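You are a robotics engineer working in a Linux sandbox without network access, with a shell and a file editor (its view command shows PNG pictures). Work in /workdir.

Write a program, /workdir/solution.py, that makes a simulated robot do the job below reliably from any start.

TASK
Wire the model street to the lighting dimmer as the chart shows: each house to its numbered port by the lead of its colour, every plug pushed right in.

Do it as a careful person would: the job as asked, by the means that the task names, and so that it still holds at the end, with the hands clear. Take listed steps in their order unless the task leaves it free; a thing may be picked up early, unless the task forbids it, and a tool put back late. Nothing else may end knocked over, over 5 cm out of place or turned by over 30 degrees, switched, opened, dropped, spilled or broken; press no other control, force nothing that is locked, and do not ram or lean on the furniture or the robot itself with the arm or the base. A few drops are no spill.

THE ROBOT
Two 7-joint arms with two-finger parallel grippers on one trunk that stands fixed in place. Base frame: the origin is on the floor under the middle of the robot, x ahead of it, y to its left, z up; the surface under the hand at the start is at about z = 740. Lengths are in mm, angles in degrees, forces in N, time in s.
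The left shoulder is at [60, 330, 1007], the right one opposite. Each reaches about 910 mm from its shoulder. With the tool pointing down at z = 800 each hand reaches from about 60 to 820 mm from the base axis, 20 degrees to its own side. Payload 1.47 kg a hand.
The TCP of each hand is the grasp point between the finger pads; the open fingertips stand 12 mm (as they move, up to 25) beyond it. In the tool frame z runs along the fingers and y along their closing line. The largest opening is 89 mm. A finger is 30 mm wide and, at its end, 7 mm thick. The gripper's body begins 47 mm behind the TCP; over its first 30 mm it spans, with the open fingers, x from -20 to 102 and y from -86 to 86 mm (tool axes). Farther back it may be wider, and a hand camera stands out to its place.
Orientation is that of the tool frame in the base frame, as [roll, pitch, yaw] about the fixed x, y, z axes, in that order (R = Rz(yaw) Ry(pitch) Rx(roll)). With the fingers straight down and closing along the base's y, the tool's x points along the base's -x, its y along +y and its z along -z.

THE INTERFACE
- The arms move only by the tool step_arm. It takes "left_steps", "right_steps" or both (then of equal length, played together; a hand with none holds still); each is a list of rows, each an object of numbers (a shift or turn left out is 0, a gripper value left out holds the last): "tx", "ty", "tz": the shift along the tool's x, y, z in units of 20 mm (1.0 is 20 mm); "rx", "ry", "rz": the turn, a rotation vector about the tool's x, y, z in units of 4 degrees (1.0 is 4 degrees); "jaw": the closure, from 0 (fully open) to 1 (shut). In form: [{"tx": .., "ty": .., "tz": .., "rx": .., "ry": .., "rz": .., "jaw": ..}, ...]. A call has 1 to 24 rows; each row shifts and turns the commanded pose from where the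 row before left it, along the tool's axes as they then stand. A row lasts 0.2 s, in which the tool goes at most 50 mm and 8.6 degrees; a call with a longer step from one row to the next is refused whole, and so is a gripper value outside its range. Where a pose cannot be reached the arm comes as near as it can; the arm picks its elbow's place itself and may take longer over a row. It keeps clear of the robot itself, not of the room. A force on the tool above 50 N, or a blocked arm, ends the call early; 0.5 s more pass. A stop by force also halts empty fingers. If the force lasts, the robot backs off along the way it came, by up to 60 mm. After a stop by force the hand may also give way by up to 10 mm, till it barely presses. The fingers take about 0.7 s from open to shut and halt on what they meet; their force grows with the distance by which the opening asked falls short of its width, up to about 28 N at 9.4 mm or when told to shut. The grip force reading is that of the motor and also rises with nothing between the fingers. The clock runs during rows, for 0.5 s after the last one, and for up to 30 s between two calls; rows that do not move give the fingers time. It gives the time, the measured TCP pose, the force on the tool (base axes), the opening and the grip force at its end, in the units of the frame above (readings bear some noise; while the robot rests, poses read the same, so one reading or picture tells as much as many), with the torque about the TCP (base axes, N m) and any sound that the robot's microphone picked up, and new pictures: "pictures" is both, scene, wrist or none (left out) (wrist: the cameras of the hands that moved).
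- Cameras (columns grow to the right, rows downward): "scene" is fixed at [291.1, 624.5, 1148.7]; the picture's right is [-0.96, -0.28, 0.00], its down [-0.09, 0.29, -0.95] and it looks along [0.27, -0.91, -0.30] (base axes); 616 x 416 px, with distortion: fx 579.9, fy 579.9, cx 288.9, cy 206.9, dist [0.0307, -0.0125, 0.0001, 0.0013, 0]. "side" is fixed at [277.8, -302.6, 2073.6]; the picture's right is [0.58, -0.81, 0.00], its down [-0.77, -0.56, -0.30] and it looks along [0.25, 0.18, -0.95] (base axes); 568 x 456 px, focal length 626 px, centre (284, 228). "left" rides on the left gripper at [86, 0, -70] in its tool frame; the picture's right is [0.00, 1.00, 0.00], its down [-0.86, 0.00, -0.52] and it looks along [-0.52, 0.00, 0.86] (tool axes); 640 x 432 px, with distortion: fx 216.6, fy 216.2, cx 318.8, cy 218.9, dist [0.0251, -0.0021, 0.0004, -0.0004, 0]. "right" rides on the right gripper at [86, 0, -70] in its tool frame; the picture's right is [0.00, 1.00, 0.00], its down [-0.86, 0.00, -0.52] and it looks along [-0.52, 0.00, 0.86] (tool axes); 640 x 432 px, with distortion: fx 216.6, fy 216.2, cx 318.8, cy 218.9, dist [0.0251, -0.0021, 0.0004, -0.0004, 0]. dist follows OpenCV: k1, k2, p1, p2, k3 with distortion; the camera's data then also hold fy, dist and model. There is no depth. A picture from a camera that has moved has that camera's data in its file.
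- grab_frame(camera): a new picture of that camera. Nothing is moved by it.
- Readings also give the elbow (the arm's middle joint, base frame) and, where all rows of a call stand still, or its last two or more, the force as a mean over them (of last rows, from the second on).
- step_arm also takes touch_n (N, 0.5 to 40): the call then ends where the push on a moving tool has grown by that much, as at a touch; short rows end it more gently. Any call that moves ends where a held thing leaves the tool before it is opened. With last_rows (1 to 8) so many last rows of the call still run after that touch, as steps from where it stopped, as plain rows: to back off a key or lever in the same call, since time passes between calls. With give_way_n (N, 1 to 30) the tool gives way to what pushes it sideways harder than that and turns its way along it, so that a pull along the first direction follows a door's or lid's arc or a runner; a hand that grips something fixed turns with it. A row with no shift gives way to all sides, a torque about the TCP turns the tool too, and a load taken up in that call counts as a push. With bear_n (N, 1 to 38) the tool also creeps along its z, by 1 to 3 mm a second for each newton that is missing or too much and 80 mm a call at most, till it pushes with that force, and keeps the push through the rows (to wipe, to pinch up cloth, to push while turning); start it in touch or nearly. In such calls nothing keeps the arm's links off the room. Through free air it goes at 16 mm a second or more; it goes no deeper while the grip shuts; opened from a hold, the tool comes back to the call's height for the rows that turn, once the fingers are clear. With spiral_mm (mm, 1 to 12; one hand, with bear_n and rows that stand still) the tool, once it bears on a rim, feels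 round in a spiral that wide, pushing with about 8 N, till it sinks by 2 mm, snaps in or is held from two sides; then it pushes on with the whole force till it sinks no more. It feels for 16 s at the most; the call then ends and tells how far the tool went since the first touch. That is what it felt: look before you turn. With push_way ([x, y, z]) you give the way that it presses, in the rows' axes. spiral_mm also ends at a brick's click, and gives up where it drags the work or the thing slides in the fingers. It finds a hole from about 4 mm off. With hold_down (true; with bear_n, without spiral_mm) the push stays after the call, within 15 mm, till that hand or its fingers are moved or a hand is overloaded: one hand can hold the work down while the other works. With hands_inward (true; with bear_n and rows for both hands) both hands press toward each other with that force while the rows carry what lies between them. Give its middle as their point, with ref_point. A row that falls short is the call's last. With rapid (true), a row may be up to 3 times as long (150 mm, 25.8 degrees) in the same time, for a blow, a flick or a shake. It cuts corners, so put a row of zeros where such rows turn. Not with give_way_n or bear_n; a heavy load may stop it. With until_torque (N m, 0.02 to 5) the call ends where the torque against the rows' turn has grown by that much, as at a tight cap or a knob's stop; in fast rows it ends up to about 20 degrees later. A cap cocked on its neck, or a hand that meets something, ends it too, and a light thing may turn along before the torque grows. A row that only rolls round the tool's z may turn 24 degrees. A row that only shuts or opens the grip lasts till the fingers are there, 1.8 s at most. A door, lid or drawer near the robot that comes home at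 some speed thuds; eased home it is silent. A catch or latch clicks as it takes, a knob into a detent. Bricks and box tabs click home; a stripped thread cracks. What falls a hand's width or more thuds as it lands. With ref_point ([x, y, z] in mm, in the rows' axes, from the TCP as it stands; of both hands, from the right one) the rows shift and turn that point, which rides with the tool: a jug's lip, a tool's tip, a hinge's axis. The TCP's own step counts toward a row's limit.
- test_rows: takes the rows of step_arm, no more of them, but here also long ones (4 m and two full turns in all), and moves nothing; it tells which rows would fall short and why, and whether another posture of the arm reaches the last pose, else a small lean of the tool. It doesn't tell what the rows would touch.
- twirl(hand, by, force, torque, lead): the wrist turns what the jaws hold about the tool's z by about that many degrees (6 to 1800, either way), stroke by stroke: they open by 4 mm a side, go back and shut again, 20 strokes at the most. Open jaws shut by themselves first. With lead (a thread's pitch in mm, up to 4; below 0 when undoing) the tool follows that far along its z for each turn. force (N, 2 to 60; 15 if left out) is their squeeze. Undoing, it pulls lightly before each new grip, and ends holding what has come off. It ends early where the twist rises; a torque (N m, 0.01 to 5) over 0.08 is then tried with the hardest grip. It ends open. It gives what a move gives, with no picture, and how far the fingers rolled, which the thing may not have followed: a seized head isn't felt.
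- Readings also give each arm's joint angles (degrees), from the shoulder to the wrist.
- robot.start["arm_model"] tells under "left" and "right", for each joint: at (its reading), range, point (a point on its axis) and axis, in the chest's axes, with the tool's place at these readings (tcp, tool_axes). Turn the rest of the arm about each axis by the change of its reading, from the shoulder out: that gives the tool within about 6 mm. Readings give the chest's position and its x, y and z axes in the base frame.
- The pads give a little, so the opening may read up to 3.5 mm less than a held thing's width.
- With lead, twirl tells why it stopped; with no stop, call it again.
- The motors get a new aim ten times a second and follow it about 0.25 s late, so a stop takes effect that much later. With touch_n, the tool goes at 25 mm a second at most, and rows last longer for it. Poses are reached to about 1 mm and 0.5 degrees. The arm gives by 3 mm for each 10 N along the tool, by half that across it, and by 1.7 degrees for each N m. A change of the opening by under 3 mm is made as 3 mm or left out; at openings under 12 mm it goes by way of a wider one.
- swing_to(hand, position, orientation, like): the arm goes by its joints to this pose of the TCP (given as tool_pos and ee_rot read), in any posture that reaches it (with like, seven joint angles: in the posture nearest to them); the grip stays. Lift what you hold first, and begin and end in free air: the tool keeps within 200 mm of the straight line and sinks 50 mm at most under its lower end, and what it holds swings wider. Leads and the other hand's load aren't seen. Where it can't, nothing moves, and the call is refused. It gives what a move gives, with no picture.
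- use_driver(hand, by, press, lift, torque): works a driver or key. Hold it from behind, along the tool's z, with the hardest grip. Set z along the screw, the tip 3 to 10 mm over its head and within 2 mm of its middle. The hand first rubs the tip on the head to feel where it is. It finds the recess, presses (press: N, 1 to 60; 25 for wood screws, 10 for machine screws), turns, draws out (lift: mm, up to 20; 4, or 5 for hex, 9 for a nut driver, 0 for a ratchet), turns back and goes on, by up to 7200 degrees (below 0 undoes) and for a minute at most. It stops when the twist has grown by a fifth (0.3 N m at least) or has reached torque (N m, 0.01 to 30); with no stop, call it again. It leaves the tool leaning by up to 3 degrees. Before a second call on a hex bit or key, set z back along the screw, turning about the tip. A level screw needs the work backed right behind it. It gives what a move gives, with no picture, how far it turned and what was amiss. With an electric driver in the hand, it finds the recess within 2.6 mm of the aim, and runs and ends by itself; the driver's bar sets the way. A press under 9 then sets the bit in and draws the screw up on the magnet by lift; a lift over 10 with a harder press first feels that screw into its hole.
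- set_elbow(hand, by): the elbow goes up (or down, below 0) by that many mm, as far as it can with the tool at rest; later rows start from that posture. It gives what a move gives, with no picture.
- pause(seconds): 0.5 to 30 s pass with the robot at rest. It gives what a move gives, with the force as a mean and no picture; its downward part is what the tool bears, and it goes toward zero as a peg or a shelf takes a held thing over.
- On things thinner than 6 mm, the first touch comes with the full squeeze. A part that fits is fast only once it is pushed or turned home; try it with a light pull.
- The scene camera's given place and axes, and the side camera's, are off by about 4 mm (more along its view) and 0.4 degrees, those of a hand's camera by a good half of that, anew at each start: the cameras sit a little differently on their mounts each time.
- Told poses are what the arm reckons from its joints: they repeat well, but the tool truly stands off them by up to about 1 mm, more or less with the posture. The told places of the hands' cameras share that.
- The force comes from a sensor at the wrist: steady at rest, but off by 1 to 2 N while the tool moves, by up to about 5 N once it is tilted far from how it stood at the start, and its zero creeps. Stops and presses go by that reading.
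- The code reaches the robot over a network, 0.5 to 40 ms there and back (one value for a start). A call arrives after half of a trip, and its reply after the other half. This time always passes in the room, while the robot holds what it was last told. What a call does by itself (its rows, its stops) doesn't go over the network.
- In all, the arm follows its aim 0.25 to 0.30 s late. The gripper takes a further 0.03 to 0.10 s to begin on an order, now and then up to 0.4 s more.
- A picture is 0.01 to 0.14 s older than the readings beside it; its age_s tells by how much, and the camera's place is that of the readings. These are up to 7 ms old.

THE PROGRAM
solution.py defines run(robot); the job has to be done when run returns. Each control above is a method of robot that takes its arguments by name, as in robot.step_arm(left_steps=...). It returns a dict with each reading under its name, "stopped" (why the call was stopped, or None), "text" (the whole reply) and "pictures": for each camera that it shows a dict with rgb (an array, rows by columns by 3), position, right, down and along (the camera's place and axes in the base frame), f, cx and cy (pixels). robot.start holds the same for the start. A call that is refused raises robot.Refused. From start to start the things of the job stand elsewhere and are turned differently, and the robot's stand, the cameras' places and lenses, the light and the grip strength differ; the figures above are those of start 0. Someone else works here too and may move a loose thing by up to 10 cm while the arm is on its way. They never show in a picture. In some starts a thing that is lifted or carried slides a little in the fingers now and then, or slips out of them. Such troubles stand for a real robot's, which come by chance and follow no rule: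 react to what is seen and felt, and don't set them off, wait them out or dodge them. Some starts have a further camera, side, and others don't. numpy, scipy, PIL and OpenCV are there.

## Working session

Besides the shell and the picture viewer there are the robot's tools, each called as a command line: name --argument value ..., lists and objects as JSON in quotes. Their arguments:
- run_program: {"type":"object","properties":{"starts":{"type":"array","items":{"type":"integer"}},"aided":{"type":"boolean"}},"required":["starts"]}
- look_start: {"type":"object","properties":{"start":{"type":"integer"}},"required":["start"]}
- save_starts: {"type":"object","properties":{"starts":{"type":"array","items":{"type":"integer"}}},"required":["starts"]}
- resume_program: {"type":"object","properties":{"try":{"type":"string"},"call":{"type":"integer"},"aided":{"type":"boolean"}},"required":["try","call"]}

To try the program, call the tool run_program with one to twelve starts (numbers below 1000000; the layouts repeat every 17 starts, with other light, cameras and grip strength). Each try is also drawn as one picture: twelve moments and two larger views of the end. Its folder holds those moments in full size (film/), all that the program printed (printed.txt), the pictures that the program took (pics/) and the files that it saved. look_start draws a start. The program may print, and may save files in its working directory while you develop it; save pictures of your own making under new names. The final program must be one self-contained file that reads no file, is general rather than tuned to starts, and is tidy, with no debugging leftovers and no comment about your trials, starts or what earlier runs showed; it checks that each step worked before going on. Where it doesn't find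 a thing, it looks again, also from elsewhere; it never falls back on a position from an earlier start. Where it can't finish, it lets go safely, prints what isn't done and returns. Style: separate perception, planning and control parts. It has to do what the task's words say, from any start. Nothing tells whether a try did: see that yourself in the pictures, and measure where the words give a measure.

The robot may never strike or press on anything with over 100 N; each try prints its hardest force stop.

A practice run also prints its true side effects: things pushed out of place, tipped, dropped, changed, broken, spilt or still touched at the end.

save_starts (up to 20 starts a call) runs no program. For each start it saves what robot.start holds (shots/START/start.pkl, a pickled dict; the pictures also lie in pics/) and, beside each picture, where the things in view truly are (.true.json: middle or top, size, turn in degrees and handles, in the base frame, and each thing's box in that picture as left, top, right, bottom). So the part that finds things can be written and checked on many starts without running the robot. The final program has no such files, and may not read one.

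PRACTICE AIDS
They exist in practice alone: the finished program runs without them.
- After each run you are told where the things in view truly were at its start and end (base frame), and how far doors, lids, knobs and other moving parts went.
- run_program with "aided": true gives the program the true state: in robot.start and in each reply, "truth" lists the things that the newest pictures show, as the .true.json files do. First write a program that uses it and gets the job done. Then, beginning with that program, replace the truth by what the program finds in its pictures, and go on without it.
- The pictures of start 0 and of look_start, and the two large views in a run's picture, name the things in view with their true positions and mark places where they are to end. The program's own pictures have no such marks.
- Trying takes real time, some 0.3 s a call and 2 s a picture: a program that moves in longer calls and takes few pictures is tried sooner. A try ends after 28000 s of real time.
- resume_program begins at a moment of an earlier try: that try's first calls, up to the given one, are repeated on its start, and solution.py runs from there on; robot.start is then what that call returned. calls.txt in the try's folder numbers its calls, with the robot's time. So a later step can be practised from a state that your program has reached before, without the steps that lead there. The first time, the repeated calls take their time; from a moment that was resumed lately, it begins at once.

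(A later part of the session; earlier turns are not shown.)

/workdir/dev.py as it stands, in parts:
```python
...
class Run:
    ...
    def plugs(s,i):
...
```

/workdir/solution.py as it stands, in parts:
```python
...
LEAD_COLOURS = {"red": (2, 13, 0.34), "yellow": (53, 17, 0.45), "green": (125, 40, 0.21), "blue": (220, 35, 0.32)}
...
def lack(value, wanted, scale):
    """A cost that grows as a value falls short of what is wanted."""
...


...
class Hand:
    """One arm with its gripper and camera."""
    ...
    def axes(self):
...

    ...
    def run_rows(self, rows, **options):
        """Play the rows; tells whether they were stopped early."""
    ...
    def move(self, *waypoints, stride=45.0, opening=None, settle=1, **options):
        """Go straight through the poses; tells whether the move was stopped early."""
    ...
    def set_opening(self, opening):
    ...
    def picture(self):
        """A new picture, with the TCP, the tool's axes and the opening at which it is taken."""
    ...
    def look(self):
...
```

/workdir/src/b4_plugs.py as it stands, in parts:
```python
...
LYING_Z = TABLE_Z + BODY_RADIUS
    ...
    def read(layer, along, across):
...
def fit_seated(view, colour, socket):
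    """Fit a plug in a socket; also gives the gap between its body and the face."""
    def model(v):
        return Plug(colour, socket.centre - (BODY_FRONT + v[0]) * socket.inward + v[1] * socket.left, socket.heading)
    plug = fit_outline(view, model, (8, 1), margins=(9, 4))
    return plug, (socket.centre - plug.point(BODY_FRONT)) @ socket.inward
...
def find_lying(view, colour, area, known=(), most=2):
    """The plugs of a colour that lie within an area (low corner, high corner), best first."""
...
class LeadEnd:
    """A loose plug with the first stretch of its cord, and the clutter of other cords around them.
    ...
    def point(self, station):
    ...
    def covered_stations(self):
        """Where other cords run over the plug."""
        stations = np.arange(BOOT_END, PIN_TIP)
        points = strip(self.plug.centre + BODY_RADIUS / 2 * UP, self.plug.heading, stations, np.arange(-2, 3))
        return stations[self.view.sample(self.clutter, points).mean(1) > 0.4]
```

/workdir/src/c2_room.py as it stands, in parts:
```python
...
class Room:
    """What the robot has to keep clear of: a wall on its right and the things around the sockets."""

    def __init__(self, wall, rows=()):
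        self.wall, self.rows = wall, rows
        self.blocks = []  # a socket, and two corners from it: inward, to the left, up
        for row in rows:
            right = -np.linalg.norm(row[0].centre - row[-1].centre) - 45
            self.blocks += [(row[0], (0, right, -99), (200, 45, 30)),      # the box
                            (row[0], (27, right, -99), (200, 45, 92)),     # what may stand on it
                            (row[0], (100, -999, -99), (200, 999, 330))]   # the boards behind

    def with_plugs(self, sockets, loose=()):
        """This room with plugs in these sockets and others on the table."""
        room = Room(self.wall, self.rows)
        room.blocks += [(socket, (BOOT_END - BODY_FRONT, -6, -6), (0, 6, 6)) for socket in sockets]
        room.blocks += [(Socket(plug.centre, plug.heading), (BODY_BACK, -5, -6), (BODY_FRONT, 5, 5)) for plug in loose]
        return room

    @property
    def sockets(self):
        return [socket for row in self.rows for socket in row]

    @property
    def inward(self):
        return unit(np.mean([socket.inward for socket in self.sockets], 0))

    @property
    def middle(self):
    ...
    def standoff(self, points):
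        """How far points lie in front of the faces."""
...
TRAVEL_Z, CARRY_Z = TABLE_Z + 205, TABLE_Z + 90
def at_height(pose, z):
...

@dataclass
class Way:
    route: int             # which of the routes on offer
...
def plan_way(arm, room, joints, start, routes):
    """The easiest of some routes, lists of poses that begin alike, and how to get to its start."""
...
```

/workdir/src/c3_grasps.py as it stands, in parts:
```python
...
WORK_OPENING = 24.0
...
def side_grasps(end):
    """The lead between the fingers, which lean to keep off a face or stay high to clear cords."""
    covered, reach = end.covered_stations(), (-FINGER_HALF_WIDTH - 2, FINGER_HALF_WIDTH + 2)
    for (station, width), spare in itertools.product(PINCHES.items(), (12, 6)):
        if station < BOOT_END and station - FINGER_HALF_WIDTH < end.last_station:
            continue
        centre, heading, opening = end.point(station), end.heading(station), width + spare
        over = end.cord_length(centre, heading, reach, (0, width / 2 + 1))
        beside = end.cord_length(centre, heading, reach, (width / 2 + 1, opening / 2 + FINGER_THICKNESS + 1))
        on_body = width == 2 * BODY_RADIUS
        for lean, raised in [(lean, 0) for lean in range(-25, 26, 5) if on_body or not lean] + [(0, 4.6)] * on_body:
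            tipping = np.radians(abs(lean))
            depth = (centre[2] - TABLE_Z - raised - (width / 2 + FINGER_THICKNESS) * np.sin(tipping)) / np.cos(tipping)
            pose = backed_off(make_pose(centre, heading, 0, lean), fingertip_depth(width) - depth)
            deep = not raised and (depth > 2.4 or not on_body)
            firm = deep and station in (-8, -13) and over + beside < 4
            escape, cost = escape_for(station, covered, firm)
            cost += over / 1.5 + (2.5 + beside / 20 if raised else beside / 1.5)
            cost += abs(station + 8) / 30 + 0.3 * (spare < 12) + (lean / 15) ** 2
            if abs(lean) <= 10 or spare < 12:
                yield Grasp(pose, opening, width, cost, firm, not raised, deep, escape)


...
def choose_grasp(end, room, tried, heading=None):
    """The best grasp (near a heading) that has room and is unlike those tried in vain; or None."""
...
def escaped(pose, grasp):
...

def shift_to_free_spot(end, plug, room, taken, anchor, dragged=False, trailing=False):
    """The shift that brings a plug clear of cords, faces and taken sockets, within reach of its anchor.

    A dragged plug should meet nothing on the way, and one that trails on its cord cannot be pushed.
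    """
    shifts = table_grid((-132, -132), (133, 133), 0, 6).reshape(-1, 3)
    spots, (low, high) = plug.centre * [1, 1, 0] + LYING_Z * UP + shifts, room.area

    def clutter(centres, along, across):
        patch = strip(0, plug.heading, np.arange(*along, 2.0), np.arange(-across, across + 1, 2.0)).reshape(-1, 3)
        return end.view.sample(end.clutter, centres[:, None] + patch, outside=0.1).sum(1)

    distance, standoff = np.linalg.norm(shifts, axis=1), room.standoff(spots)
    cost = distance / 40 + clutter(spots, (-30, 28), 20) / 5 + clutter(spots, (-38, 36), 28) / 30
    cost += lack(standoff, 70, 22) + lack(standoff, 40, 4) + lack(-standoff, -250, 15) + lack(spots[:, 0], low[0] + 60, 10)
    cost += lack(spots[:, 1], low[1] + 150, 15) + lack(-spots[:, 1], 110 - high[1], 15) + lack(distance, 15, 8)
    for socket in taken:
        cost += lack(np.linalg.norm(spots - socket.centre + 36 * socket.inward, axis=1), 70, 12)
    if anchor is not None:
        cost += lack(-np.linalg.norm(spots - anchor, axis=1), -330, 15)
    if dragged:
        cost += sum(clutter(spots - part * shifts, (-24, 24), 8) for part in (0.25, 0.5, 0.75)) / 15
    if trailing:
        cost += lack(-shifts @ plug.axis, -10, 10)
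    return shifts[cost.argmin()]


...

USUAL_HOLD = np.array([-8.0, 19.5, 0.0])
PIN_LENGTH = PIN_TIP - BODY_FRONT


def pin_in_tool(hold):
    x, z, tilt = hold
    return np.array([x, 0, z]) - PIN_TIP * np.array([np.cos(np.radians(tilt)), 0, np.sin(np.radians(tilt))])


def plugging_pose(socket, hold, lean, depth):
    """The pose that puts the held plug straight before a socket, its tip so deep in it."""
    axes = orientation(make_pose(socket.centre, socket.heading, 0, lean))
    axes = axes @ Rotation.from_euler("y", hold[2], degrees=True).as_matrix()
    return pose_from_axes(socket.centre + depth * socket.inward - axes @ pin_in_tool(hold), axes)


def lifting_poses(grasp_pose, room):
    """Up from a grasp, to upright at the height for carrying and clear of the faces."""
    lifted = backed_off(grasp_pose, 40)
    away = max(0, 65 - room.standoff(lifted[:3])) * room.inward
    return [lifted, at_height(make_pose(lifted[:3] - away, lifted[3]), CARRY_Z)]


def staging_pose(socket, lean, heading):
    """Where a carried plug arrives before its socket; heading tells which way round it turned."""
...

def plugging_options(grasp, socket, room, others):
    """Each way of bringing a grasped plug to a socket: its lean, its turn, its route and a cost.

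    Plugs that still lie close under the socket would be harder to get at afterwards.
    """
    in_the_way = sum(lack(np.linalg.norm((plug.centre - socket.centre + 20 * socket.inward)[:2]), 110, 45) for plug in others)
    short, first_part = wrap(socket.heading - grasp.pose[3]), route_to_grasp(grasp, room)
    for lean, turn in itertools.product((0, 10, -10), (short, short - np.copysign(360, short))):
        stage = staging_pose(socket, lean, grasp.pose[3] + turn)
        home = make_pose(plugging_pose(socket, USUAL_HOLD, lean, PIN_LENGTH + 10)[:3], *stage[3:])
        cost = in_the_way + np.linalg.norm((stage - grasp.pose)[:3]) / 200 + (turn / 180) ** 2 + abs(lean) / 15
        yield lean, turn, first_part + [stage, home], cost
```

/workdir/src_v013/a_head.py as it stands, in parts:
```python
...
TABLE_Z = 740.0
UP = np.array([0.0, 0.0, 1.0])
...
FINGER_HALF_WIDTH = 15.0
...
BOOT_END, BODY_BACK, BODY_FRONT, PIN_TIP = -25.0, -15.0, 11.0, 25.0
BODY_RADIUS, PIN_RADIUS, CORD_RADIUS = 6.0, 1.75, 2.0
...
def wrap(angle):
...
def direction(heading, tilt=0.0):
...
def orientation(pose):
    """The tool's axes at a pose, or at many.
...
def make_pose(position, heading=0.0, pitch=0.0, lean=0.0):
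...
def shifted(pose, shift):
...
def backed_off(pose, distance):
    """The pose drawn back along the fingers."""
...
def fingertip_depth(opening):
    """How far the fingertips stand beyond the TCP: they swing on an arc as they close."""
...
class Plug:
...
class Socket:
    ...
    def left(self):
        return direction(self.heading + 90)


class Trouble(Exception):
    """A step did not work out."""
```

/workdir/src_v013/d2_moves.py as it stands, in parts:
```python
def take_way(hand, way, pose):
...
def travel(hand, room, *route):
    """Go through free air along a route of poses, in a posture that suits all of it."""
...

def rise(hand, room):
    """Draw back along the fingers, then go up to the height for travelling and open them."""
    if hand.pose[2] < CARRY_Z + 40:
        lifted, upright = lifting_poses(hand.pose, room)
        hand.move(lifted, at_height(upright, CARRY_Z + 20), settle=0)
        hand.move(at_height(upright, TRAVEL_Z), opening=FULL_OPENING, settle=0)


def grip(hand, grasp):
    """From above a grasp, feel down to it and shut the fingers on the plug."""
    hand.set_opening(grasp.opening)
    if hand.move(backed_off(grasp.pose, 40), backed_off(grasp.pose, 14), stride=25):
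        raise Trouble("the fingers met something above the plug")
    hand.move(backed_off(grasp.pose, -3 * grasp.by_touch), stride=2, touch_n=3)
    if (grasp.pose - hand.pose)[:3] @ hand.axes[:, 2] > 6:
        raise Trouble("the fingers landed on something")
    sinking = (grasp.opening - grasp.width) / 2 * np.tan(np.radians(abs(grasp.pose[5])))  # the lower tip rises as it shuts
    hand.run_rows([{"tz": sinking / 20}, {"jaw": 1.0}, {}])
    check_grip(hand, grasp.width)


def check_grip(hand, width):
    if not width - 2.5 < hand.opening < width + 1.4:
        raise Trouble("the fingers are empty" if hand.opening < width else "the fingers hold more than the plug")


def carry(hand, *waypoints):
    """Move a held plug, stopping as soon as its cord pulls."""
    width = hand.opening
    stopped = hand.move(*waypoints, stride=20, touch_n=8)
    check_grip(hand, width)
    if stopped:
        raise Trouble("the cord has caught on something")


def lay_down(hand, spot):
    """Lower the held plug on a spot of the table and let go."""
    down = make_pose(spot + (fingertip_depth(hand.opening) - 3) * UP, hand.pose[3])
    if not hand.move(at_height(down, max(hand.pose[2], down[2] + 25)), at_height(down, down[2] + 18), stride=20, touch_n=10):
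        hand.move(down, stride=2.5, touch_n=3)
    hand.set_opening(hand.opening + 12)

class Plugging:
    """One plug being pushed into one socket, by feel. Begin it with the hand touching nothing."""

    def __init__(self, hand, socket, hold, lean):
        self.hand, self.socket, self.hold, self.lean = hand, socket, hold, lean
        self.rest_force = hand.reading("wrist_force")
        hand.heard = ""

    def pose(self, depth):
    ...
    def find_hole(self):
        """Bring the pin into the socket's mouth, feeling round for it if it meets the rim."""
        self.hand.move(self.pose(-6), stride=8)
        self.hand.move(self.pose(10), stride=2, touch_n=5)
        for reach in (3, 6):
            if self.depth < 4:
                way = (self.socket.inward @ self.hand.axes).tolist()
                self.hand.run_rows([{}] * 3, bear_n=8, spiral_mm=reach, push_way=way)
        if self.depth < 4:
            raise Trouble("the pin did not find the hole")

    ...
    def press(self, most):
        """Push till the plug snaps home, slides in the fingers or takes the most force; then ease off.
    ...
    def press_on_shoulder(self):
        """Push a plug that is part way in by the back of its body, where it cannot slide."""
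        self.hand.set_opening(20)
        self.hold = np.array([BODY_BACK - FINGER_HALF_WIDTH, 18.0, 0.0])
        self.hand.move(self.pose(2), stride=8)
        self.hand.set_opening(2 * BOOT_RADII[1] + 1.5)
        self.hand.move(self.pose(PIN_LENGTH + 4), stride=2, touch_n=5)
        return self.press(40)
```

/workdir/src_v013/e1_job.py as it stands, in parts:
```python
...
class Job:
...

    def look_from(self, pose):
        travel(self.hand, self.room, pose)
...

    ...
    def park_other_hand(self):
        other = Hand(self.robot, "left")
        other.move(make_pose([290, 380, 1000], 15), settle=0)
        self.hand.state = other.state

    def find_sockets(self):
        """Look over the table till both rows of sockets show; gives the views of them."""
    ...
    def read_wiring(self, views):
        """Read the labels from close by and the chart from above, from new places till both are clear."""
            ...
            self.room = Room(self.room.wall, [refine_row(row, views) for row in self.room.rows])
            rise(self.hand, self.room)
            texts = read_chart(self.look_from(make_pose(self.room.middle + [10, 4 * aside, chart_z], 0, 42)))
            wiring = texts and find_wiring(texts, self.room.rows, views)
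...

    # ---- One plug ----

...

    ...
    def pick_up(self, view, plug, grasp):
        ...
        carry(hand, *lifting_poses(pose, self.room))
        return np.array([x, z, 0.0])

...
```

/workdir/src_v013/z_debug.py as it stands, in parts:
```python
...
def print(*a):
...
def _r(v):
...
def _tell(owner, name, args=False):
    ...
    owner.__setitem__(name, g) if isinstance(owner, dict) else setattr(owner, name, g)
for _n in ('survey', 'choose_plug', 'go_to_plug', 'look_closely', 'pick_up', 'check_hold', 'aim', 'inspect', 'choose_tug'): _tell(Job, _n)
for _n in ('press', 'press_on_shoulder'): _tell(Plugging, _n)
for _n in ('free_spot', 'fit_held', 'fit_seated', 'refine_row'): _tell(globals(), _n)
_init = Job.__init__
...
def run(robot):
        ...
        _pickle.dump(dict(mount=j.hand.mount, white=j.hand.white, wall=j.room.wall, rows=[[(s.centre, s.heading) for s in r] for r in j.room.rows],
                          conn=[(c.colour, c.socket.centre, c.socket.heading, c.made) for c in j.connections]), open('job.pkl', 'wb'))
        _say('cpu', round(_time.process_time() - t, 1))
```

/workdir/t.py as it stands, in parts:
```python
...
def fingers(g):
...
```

View /workdir/v/a.png

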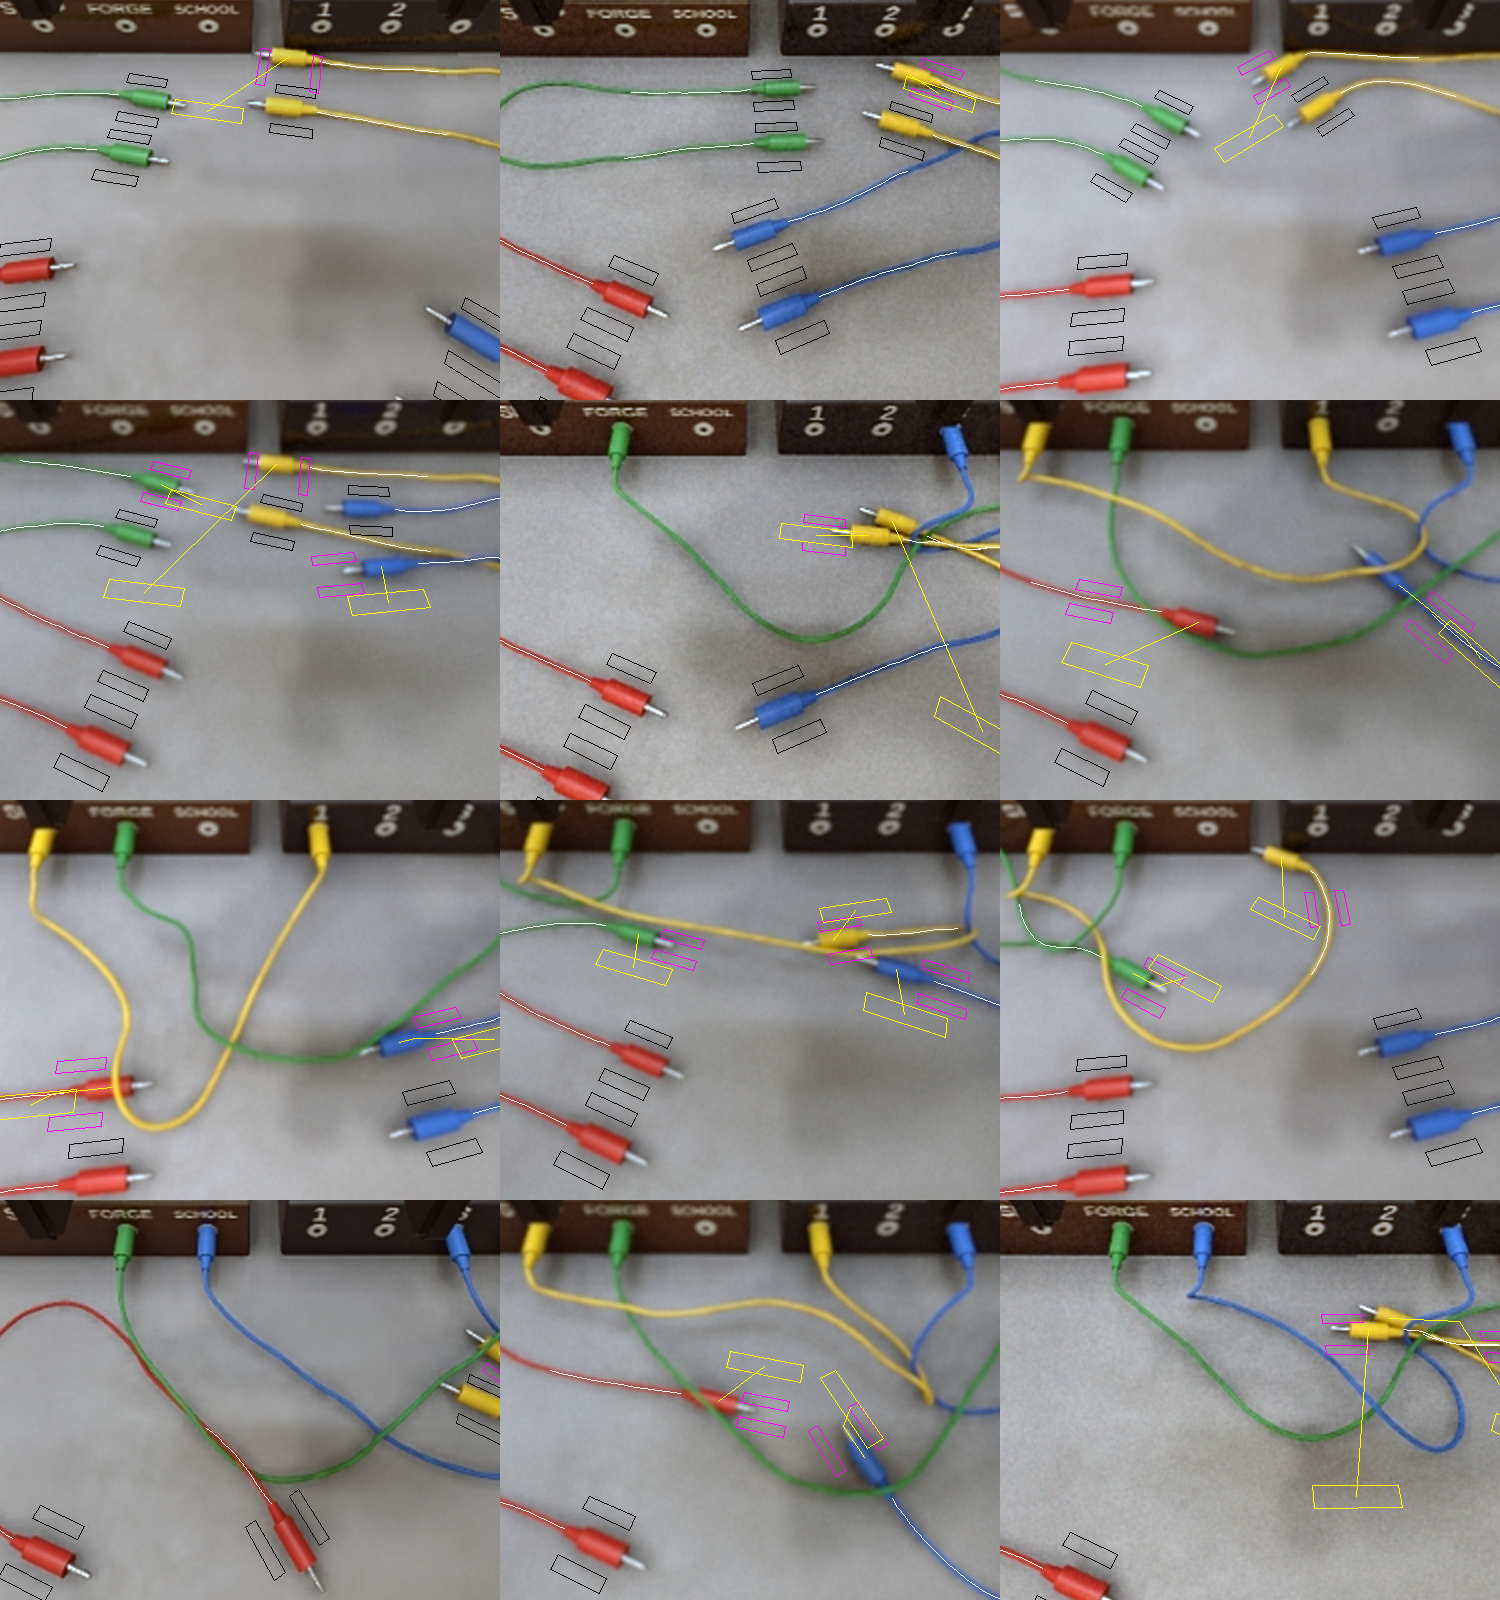

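```bash
cd /workdir && python3 - <<'E'
s=open('src/c3_grasps.py').read()
s=s.replace("depth > 2.4 or not on_body","depth > 1.2 or not on_body")
s=s.replace('''def shift_to_free_spot(end, plug, room, taken, anchor, dragged=False, trailing=False):
    """The shift that brings a plug clear of cords, faces and taken sockets, within reach of its anchor.
''','''def shift_to_free_spot(end, plug, room, anchor, dragged=False, trailing=False):
    """The shift that brings a plug clear of cords, faces and other plugs, within reach of its anchor.
''')
s=s.replace('''    for socket in taken:
        cost += lack(np.linalg.norm(spots - socket.centre + 36 * socket.inward, axis=1), 70, 12)
''','''    for other in room.plugs:
        cost += lack(np.linalg.norm((spots - other.centre)[:, :2], axis=1), 55 + other.centre[2] - LYING_Z, 14)
''')
s=s.replace('''def plugging_options(grasp, socket, room, others):''','''def plugging_options(grasp, socket, room):''')
s=s.replace('''    in_the_way = sum(lack(np.linalg.norm((plug.centre - socket.centre + 20 * socket.inward)[:2]), 110, 45) for plug in others)''','''    in_the_way = sum(lack(np.linalg.norm((plug.centre - socket.centre + 20 * socket.inward)[:2]), 110, 45)
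                     for plug in room.plugs if plug.centre[2] <= LYING_Z)''')
open('src/c3_grasps.py','w').write(s)

s=open('src/c2_room.py').read()
a=s.index("    def __init__(self, wall, rows=()):"); b=s.index("    @property\n    def sockets")
s=s[:a]+'''    def __init__(self, wall, rows=(), plugs=()):
        self.wall, self.rows, self.plugs = wall, rows, plugs
        # A block is a frame and two corners in it: ahead, to the left, up.
        self.blocks = [(Socket(plug.centre, plug.heading), (BODY_BACK if plug.centre[2] <= LYING_Z else BOOT_END, -5, -6),
                        (BODY_FRONT, 5, 5)) for plug in plugs]
        for row in rows:
            right = -np.linalg.norm(row[0].centre - row[-1].centre) - 45
            self.blocks += [(row[0], (0, right, -99), (200, 45, 30)),      # the box
                            (row[0], (27, right, -99), (200, 45, 92)),     # what may stand on it
                            (row[0], (100, -999, -99), (200, 999, 330))]   # the boards behind

    def with_plugs(self, plugs):
        return Room(self.wall, self.rows, plugs)

'''+s[b:]
s=s.replace("a wall on its right and the things around the sockets.","a wall on its right, the things around the sockets, and plugs.")
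open('src/c2_room.py','w').write(s)

s=open('src/b4_plugs.py').read()
s=s.replace(".mean(1) > 0.4]",".mean(1) > 0.25]")
open('src/b4_plugs.py','w').write(s)

s=open('src/d2_moves.py').read()
a=s.index('def rise'); b=s.index('class Plugging')
s=s[:a]+'''def rise(hand, room):
    """Draw back along the fingers and go up to the height for travelling, minding any pull on them."""
    if hand.pose[2] > TRAVEL_Z - 50:
        return
    lifted, upright = lifting_poses(hand.pose, room)
    top = at_height(upright, TRAVEL_Z - 45)
    stopped = hand.move(*([lifted] if hand.pose[2] < CARRY_Z else []), top, stride=20, touch_n=6, settle=0)
    for twist in (0, 120, -120, 240, -240):
        if not stopped:
            return
        slack = at_height(upright, max(hand.pose[2] - 50, CARRY_Z - 20))  # a cord hangs on a finger: unwind it
        hand.move(slack, slack + [0, 0, 0, twist, 0, 0], touch_n=10, opening=WORK_OPENING)
        stopped = hand.move(at_height(hand.pose, top[2]), stride=20, touch_n=6, settle=0)
    if stopped:
        raise Stuck("a cord is caught on the fingers")


def grip(hand, grasp):
    """From above a grasp, feel down to it and shut the fingers. Tells whether they got all the way down."""
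    above = backed_off(grasp.pose, (hand.pose - grasp.pose)[2] / -orientation(grasp.pose)[2, 2])
    if hand.move(above, backed_off(grasp.pose, 40), backed_off(grasp.pose, 16), stride=25, opening=grasp.opening):
        raise Trouble("the fingers met something above the plug")
    hand.move(backed_off(grasp.pose, -3 * grasp.by_touch), stride=2, touch_n=3)
    shortfall = (grasp.pose - hand.pose)[:3] @ hand.axes[:, 2]
    if shortfall > (6 if grasp.by_touch and grasp.width > 2 * CORD_RADIUS else 3):
        raise Trouble("the fingers landed on something")
    sinking = (grasp.opening - grasp.width) / 2 * np.tan(np.radians(abs(grasp.pose[5])))  # the lower tip rises as it shuts
    hand.run_rows([{"tz": sinking / 20}, {"jaw": 1.0}, {}])
    if hand.opening > grasp.width + 3:
        raise Trouble("the fingers hold more than they should")
    return shortfall < 2.5


def holds_plug(hand):
    """Whether the fingers are shut on a plug's body and nothing else."""
    return abs(hand.opening - 2 * BODY_RADIUS + 0.5) < 1.8


def carry(hand, *waypoints):
    """Move a held plug, stopping as soon as its cord pulls."""
    stopped = hand.move(*waypoints, stride=20, touch_n=8)
    if stopped:
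        hand.run_rows([{}] * 3)
    if not holds_plug(hand):
        raise Trouble("the plug has slipped from the fingers")
    if stopped:
        raise Trouble("the cord has caught on something")


def slide(hand, grasp, shift):
    """Move what the fingers pinch a short way: out from under other cords first, then over them if it may lift."""
    start = escaped(shifted(hand.pose, 0.7 * grasp.lifts * UP), grasp)
    hop = 16 * grasp.lifts * UP
    hand.move(start, shifted(start, hop), shifted(start, hop + shift), shifted(start, shift + hop / 4), stride=8, touch_n=8)


def lay_down(hand, shift):
    """Lower the held plug to the table, this far from where it is, and stop as it touches."""
    down = at_height(make_pose(hand.pose[:3] + shift, hand.pose[3]), TABLE_Z + fingertip_depth(hand.opening) - 3)
    if not hand.move(at_height(down, max(hand.pose[2], down[2] + 25)), at_height(down, down[2] + 18), stride=20, touch_n=10):
        hand.move(down, stride=2.5, touch_n=3)


'''+s[b:]
s=s.replace('''        self.hand.move(self.pose(-6), stride=8)
        self.hand.move(self.pose(10), stride=2, touch_n=5)
''','''        self.hand.move(self.pose(-6), self.pose(10), stride=3, touch_n=5)
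''')
open('src/d2_moves.py','w').write(s)

s=open('src/a_head.py').read()
s=s.replace('''    """A step did not work out."""
''','''    """A step did not work out."""


class Stuck(Exception):
    """The job cannot go on."""
''')
s=s.replace('''        return direction(self.heading + 90)
''','''        return direction(self.heading + 90)

    def plug(self, colour, gap=0.0):
        """A plug in this socket, with a gap between its body and the face."""
        return Plug(colour, self.centre - (BODY_FRONT + gap) * self.inward, self.heading)
''')
open('src/a_head.py','w').write(s)

s=open('src/b4_plugs.py').read()
s=s.replace('''        return Plug(colour, socket.centre - (BODY_FRONT + v[0]) * socket.inward + v[1] * socket.left, socket.heading)
''','''        return Socket(socket.centre + v[1] * socket.left, socket.heading).plug(colour, gap=v[0])
''')
open('src/b4_plugs.py','w').write(s)

s=open('src/e1_job.py').read()
a=s.index('@dataclass\nclass Connection'); b=s.index('    def look_from')
s=s[:a]+'''MOST_ROUNDS = 40
SURVEY_SHIFTS = ((0, 0), (-90, 0), (0, 130), (0, -110), (50, 0))


@dataclass
class Connection:
    colour: str
    socket: Socket
    name: str
    filled: bool = False  # a plug is in the socket,
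    home: bool = False    # and pushed right in


@dataclass
class Choice:
    """A plug to deal with, as a survey shows it, and the room with the other plugs in it."""
    end: LeadEnd
    room: Room
    grasp: Grasp


class Job:
    def __init__(self, robot):
        self.robot = robot
        self.hand = Hand(robot, "right")
        self.room = Room(wall=self.hand.arm.points[0, 1] - 160)
        self.connections = []
        self.tried = []  # grasps that did not get a plug in
        self.aim_errors = []  # where seated plugs were felt to be, from where their sockets were seen

    def empty(self, colour=None):
        return [c for c in self.connections if not c.filled and colour in (None, c.colour)]

    def seated_plugs(self, colour=None):
        return [c.socket.plug(c.colour) for c in self.connections if c.filled and colour in (None, c.colour)]

'''+s[b:]
s=s.replace("make_pose([290, 380, 1000], 15)","make_pose([180, 330, 970], 10)")
s=s.replace("            rise(self.hand, self.room)\n            texts","            self.hand.move(at_height(self.hand.pose, TRAVEL_Z), settle=0)\n            texts")
a=s.index('    # ---- One plug ----')
s=s[:a]+'''    # ---- Choosing a plug ----

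    def survey(self, shift):
        """A view of the table and the loose plugs that it shows."""
        view = self.look_from(at_height(make_pose(self.room.middle + [shift[0] - 128, shift[1], 0]), TRAVEL_Z + 5))
        return view, [plug for colour in LEAD_COLOURS if self.empty(colour)
                      for plug in find_lying(view, colour, self.room.area, self.seated_plugs(colour), len(self.empty(colour)))]

    def choose_plug(self, view, plugs):
        """The plug to take next: those nearest the faces first, before cords cover them."""
        best, least = None, np.inf
        for plug in sorted(plugs, key=lambda plug: self.room.standoff(plug.centre)):
            setbacks = sum(np.linalg.norm((grasp.pose[:3] - plug.centre)[:2]) < 20 for grasp in self.tried)
            cost = self.room.standoff(plug.centre) / 8 + 2 * setbacks + lack(plug.quality, 0.8, 0.15)
            if cost < least:
                end = LeadEnd(view, plug)
                room = self.room.with_plugs(self.seated_plugs() + [other for other in plugs if other is not plug])
                grasp = choose_grasp(end, room, self.tried)
                if grasp and cost + 0.4 * grasp.cost < least:
                    best, least = Choice(end, room, grasp), cost + 0.4 * grasp.cost
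        return best

    def find_plug(self, first):
        """Survey the table from one place after the other till there is a plug to take."""
        for shift in np.roll(SURVEY_SHIFTS, -first, 0):
            choice = self.choose_plug(*self.survey(shift))
            if choice:
                return choice
        return None

    # ---- One plug ----

    def go_to_plug(self, colour, grasp, room):
        """Go over a grasp in a posture that suits the rest. Gives the connection, lean and turn for it."""
        hand = self.hand
        options = [(connection, *option) for connection in self.empty(colour)
                   for option in plugging_options(grasp, connection.socket, room)]
        ways = plan_way(hand.arm, self.room, hand.joints, hand.pose, [option[3] for option in options])
        way = min(ways, key=lambda way: way.cost + options[way.route][4])
        connection, lean, turn, route, _ = options[way.route]
        take_way(hand, way, route[0])
        if hand.move(route[1], settle=2):
            raise Trouble("the arm met something on its way")
        return connection, lean, turn

    def look_closely(self, plug):
        """The plug as it lies now, seen from above its grasp."""
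        view = self.hand.look()
        found = find_lying(view, plug.colour, (plug.centre[:2] - 20, plug.centre[:2] + 20), self.seated_plugs(plug.colour))
        if not found:
            raise Trouble(f"the {plug.colour} plug is no longer where it was")
        return LeadEnd(view, min(found, key=lambda other: np.linalg.norm(other.point(10) - plug.point(10))))

    def approach(self, choice):
        """Go to the chosen plug and settle on a grasp from close by. Gives the plug, the grasp and its plan."""
        plug, grasp = choice.end.plug, choice.grasp
        for may_turn in (True, False):
            plan = self.go_to_plug(plug.colour, grasp, choice.room)
            end, heading = self.look_closely(plug), grasp.pose[3]
            plug, grasp = end.plug, choose_grasp(end, choice.room, self.tried, None if may_turn else heading)
            if grasp is None:
                raise Trouble(f"there is no room to grasp the {plug.colour} plug")
            if abs(wrap(grasp.pose[3] - heading)) < 35:
                break
            self.hand.move(at_height(self.hand.pose, TRAVEL_Z), settle=0)
        return plug, grasp, plan

    def felt_socket(self, connection):
        error = np.clip(np.median(self.aim_errors, 0), -3, 3) if self.aim_errors else 0
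        return Socket(connection.socket.centre + error, connection.socket.heading)

    def plug_in(self, connection, hold, lean, turn):
        """Carry the lifted plug to its socket and push it home."""
        hand, socket = self.hand, self.felt_socket(connection)
        stage = staging_pose(socket, lean, hand.pose[3] + turn)
        before = plugging_pose(socket, hold, lean, -20)
        before[3] = stage[3] + wrap(before[3] - stage[3])
        carry(hand, hand.pose, stage, before)
        plugging = Plugging(hand, socket, hold, lean)
        try:
            plugging.find_hole()
        except Trouble:
            hand.move(shifted(hand.pose, -45 * socket.inward), stride=5, touch_n=8)
            raise
        connection.filled = True
        connection.home = plugging.press(30)
        if connection.home:
            self.aim_errors.append(plugging.tip - PIN_LENGTH * socket.inward - connection.socket.centre)
        else:
            connection.home = plugging.press_on_shoulder()

    def free_spot(self, choice, plug, **manner):
        anchors = [seated.centre for seated in self.seated_plugs(plug.colour)]
        return shift_to_free_spot(choice.end, plug, choice.room, anchors[0] if anchors else None, **manner)

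    def take_and_plug_in(self, choice, plug, grasp, plan):
        """With the plug gripped firmly: plug it in, or else lay it down again."""
        hand = self.hand
        x, _, z = (plug.centre - hand.pose[:3]) @ hand.axes
        try:
            freed = escaped(shifted(hand.pose, UP), grasp)
            carry(hand, freed, *lifting_poses(freed, self.room))
            self.plug_in(plan[0], np.array([x, z, 0.0]), *plan[1:])
        except Trouble:
            if holds_plug(hand):
                held = Plug(plug.colour, hand.pose[:3] + hand.axes @ [x, 0, z], hand.pose[3])
                lay_down(hand, self.free_spot(choice, held))
            raise

    def handle(self, choice):
        """Plug one plug in, or else leave it where it is easier to take."""
        hand, grasp, wanted = self.hand, choice.grasp, len(self.empty())
        try:
            plug, grasp, plan = self.approach(choice)
            if grip(hand, grasp) and grasp.firm and holds_plug(hand):
                self.take_and_plug_in(choice, plug, grasp, plan)
            else:
                freed = Plug(plug.colour, escaped(make_pose(plug.centre), grasp)[:3], plug.heading)
                slide(hand, grasp, self.free_spot(choice, freed, dragged=not grasp.lifts, trailing=grasp.width == 2 * CORD_RADIUS))
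        finally:
            if len(self.empty()) == wanted:
                self.tried.append(grasp)
            hand.set_opening(max(grasp.opening, 18))

    # ---- The whole ----

    def inspect(self):
        """Look down on both rows and note which sockets have their plugs, and which of these are home."""
        for row in self.room.rows:
            view = self.look_from(make_pose((row[0].centre + row[-1].centre) / 2 + 12 * row[0].inward + 135 * UP, row[0].heading))
            for connection in self.connections:
                if any(connection.socket is socket for socket in row):
                    plug, gap = fit_seated(view, connection.colour, connection.socket)
                    connection.filled = plug.quality > 0.45 and gap < PIN_LENGTH
                    connection.home &= connection.filled and gap < 3

    def push_home(self, connection):
        """Push a plug that is only part way into its socket."""
        socket = self.felt_socket(connection)
        behind = plugging_pose(socket, SHOULDER_HOLD, 0, -2)
        self.hand.set_opening(WORK_OPENING)
        travel(self.hand, self.room, at_height(behind, TRAVEL_Z), at_height(behind, CARRY_Z + 10))
        if self.hand.move(behind, stride=4, touch_n=5):
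            raise Trouble("the fingers landed on something")
        connection.home = Plugging(self.hand, socket, SHOULDER_HOLD, 0).press_on_shoulder()
        self.hand.set_opening(WORK_OPENING)

    def wire(self):
        """Deal with one plug after the other till a look at the sockets shows all of them home."""
        self.hand.set_opening(WORK_OPENING)
        setbacks = fruitless = 0
        for _ in range(MOST_ROUNDS):
            try:
                choice = self.find_plug(setbacks // 2) if self.empty() else None
                if choice:
                    self.handle(choice)
                    setbacks = 0
                else:
                    self.inspect()
                    fruitless += 1
                    if all(c.home for c in self.connections) or fruitless > 8:
                        return
                    for connection in [c for c in self.connections if c.filled and not c.home][:1]:
                        self.push_home(connection)
            except (Trouble, self.robot.Refused) as trouble:
                print(f"Trying again: {trouble}.")
                setbacks += 1
            rise(self.hand, self.room)


def run(robot):
    job = Job(robot)
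    try:
        job.park_other_hand()
        job.read_wiring(job.find_sockets())
        job.wire()
    except (Trouble, Stuck, robot.Refused) as trouble:
        print(f"Giving up: {trouble}.")
        job.hand.set_opening(max(job.hand.opening, WORK_OPENING))
    if not job.connections:
        print("Not done: none of the wiring.")
    for connection in job.connections:
        if not connection.home:
            print(f"Not done: {connection.name}.")
'''
open('src/e1_job.py','w').write(s)
s=open('src/c3_grasps.py').read()
s=s.replace("USUAL_HOLD = np.array([-8.0, 19.5, 0.0])\n","# A hold is where the plug's middle lies in the tool frame, as x and z.\nUSUAL_HOLD = np.array([-8.0, 19.5])\nSHOULDER_HOLD = np.array([BODY_BACK - FINGER_HALF_WIDTH, 18.0])\n")
a=s.index("def pin_in_tool"); b=s.index("def lifting_poses")
s=s[:a]+'''def pin_in_tool(hold):
    return np.array([hold[0] - PIN_TIP, 0, hold[1]])


def plugging_pose(socket, hold, lean, depth):
    """The pose that puts the held plug straight before a socket, its tip so deep in it."""
    pose = make_pose(socket.centre + depth * socket.inward, socket.heading, 0, lean)
    return shifted(pose, -orientation(pose) @ pin_in_tool(hold))


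'''+s[b:]
open('src/c3_grasps.py','w').write(s)
s=open('src/e1_job.py').read()
s=s.replace("np.array([x, z, 0.0])","np.array([x, z])")
s=s.replace('''        before = plugging_pose(socket, hold, lean, -20)
        before[3] = stage[3] + wrap(before[3] - stage[3])
        carry(hand, hand.pose, stage, before)
''','''        carry(hand, hand.pose, stage, make_pose(plugging_pose(socket, hold, lean, -20)[:3], *stage[3:]))
''')
open('src/e1_job.py','w').write(s)
s=open('src/d2_moves.py').read()
s=s.replace("self.hold = np.array([BODY_BACK - FINGER_HALF_WIDTH, 18.0, 0.0])","self.hold = SHOULDER_HOLD")
open('src/d2_moves.py','w').write(s)

s=open('src/z_debug.py').read()
s=s.replace('''"loose"} c{v.cost:.1f}\'''','''"loose"} e{v.escape:.0f} c{v.cost:.1f}\'
    if isinstance(v, LeadEnd): return _r(v.plug)
    if isinstance(v, Choice): return _r([v.end, v.grasp])''')
s=s.replace("for _n in ('survey', 'choose_plug', 'go_to_plug', 'look_closely', 'pick_up', 'check_hold', 'aim', 'inspect', 'choose_tug'): _tell(Job, _n)","for _n in ('choose_plug', 'approach', 'free_spot'): _tell(Job, _n)")
s=s.replace("for _n in ('free_spot', 'fit_held', 'fit_seated', 'refine_row'): _tell(globals(), _n)","""for _n in ('fit_seated', 'grip'): _tell(globals(), _n)
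_fh = Plugging.find_hole
def staged(s):
    if 'truth' in s.hand.robot.start: s.hand.picture()
    return _fh(s)
Plugging.find_hole = staged""")
s=s.replace("c.socket.heading, c.made)","c.socket.heading, c.home)")
open('src/z_debug.py','w').write(s)
E
./mk.sh; grep -n "fit_held\|FULL_OPENING\|field\b" solution.py | head -20
```

```text
12:from dataclasses import dataclass, field
29:FULL_OPENING = 88.7
879:    clearance = room.clearance(tcp, tool, FULL_OPENING).reshape(len(tracks), -1).min(1)
1120:            rows[0]["jaw"] = 1 - opening / FULL_OPENING
1124:        self.run_rows([{"jaw": 1 - opening / FULL_OPENING}])
```

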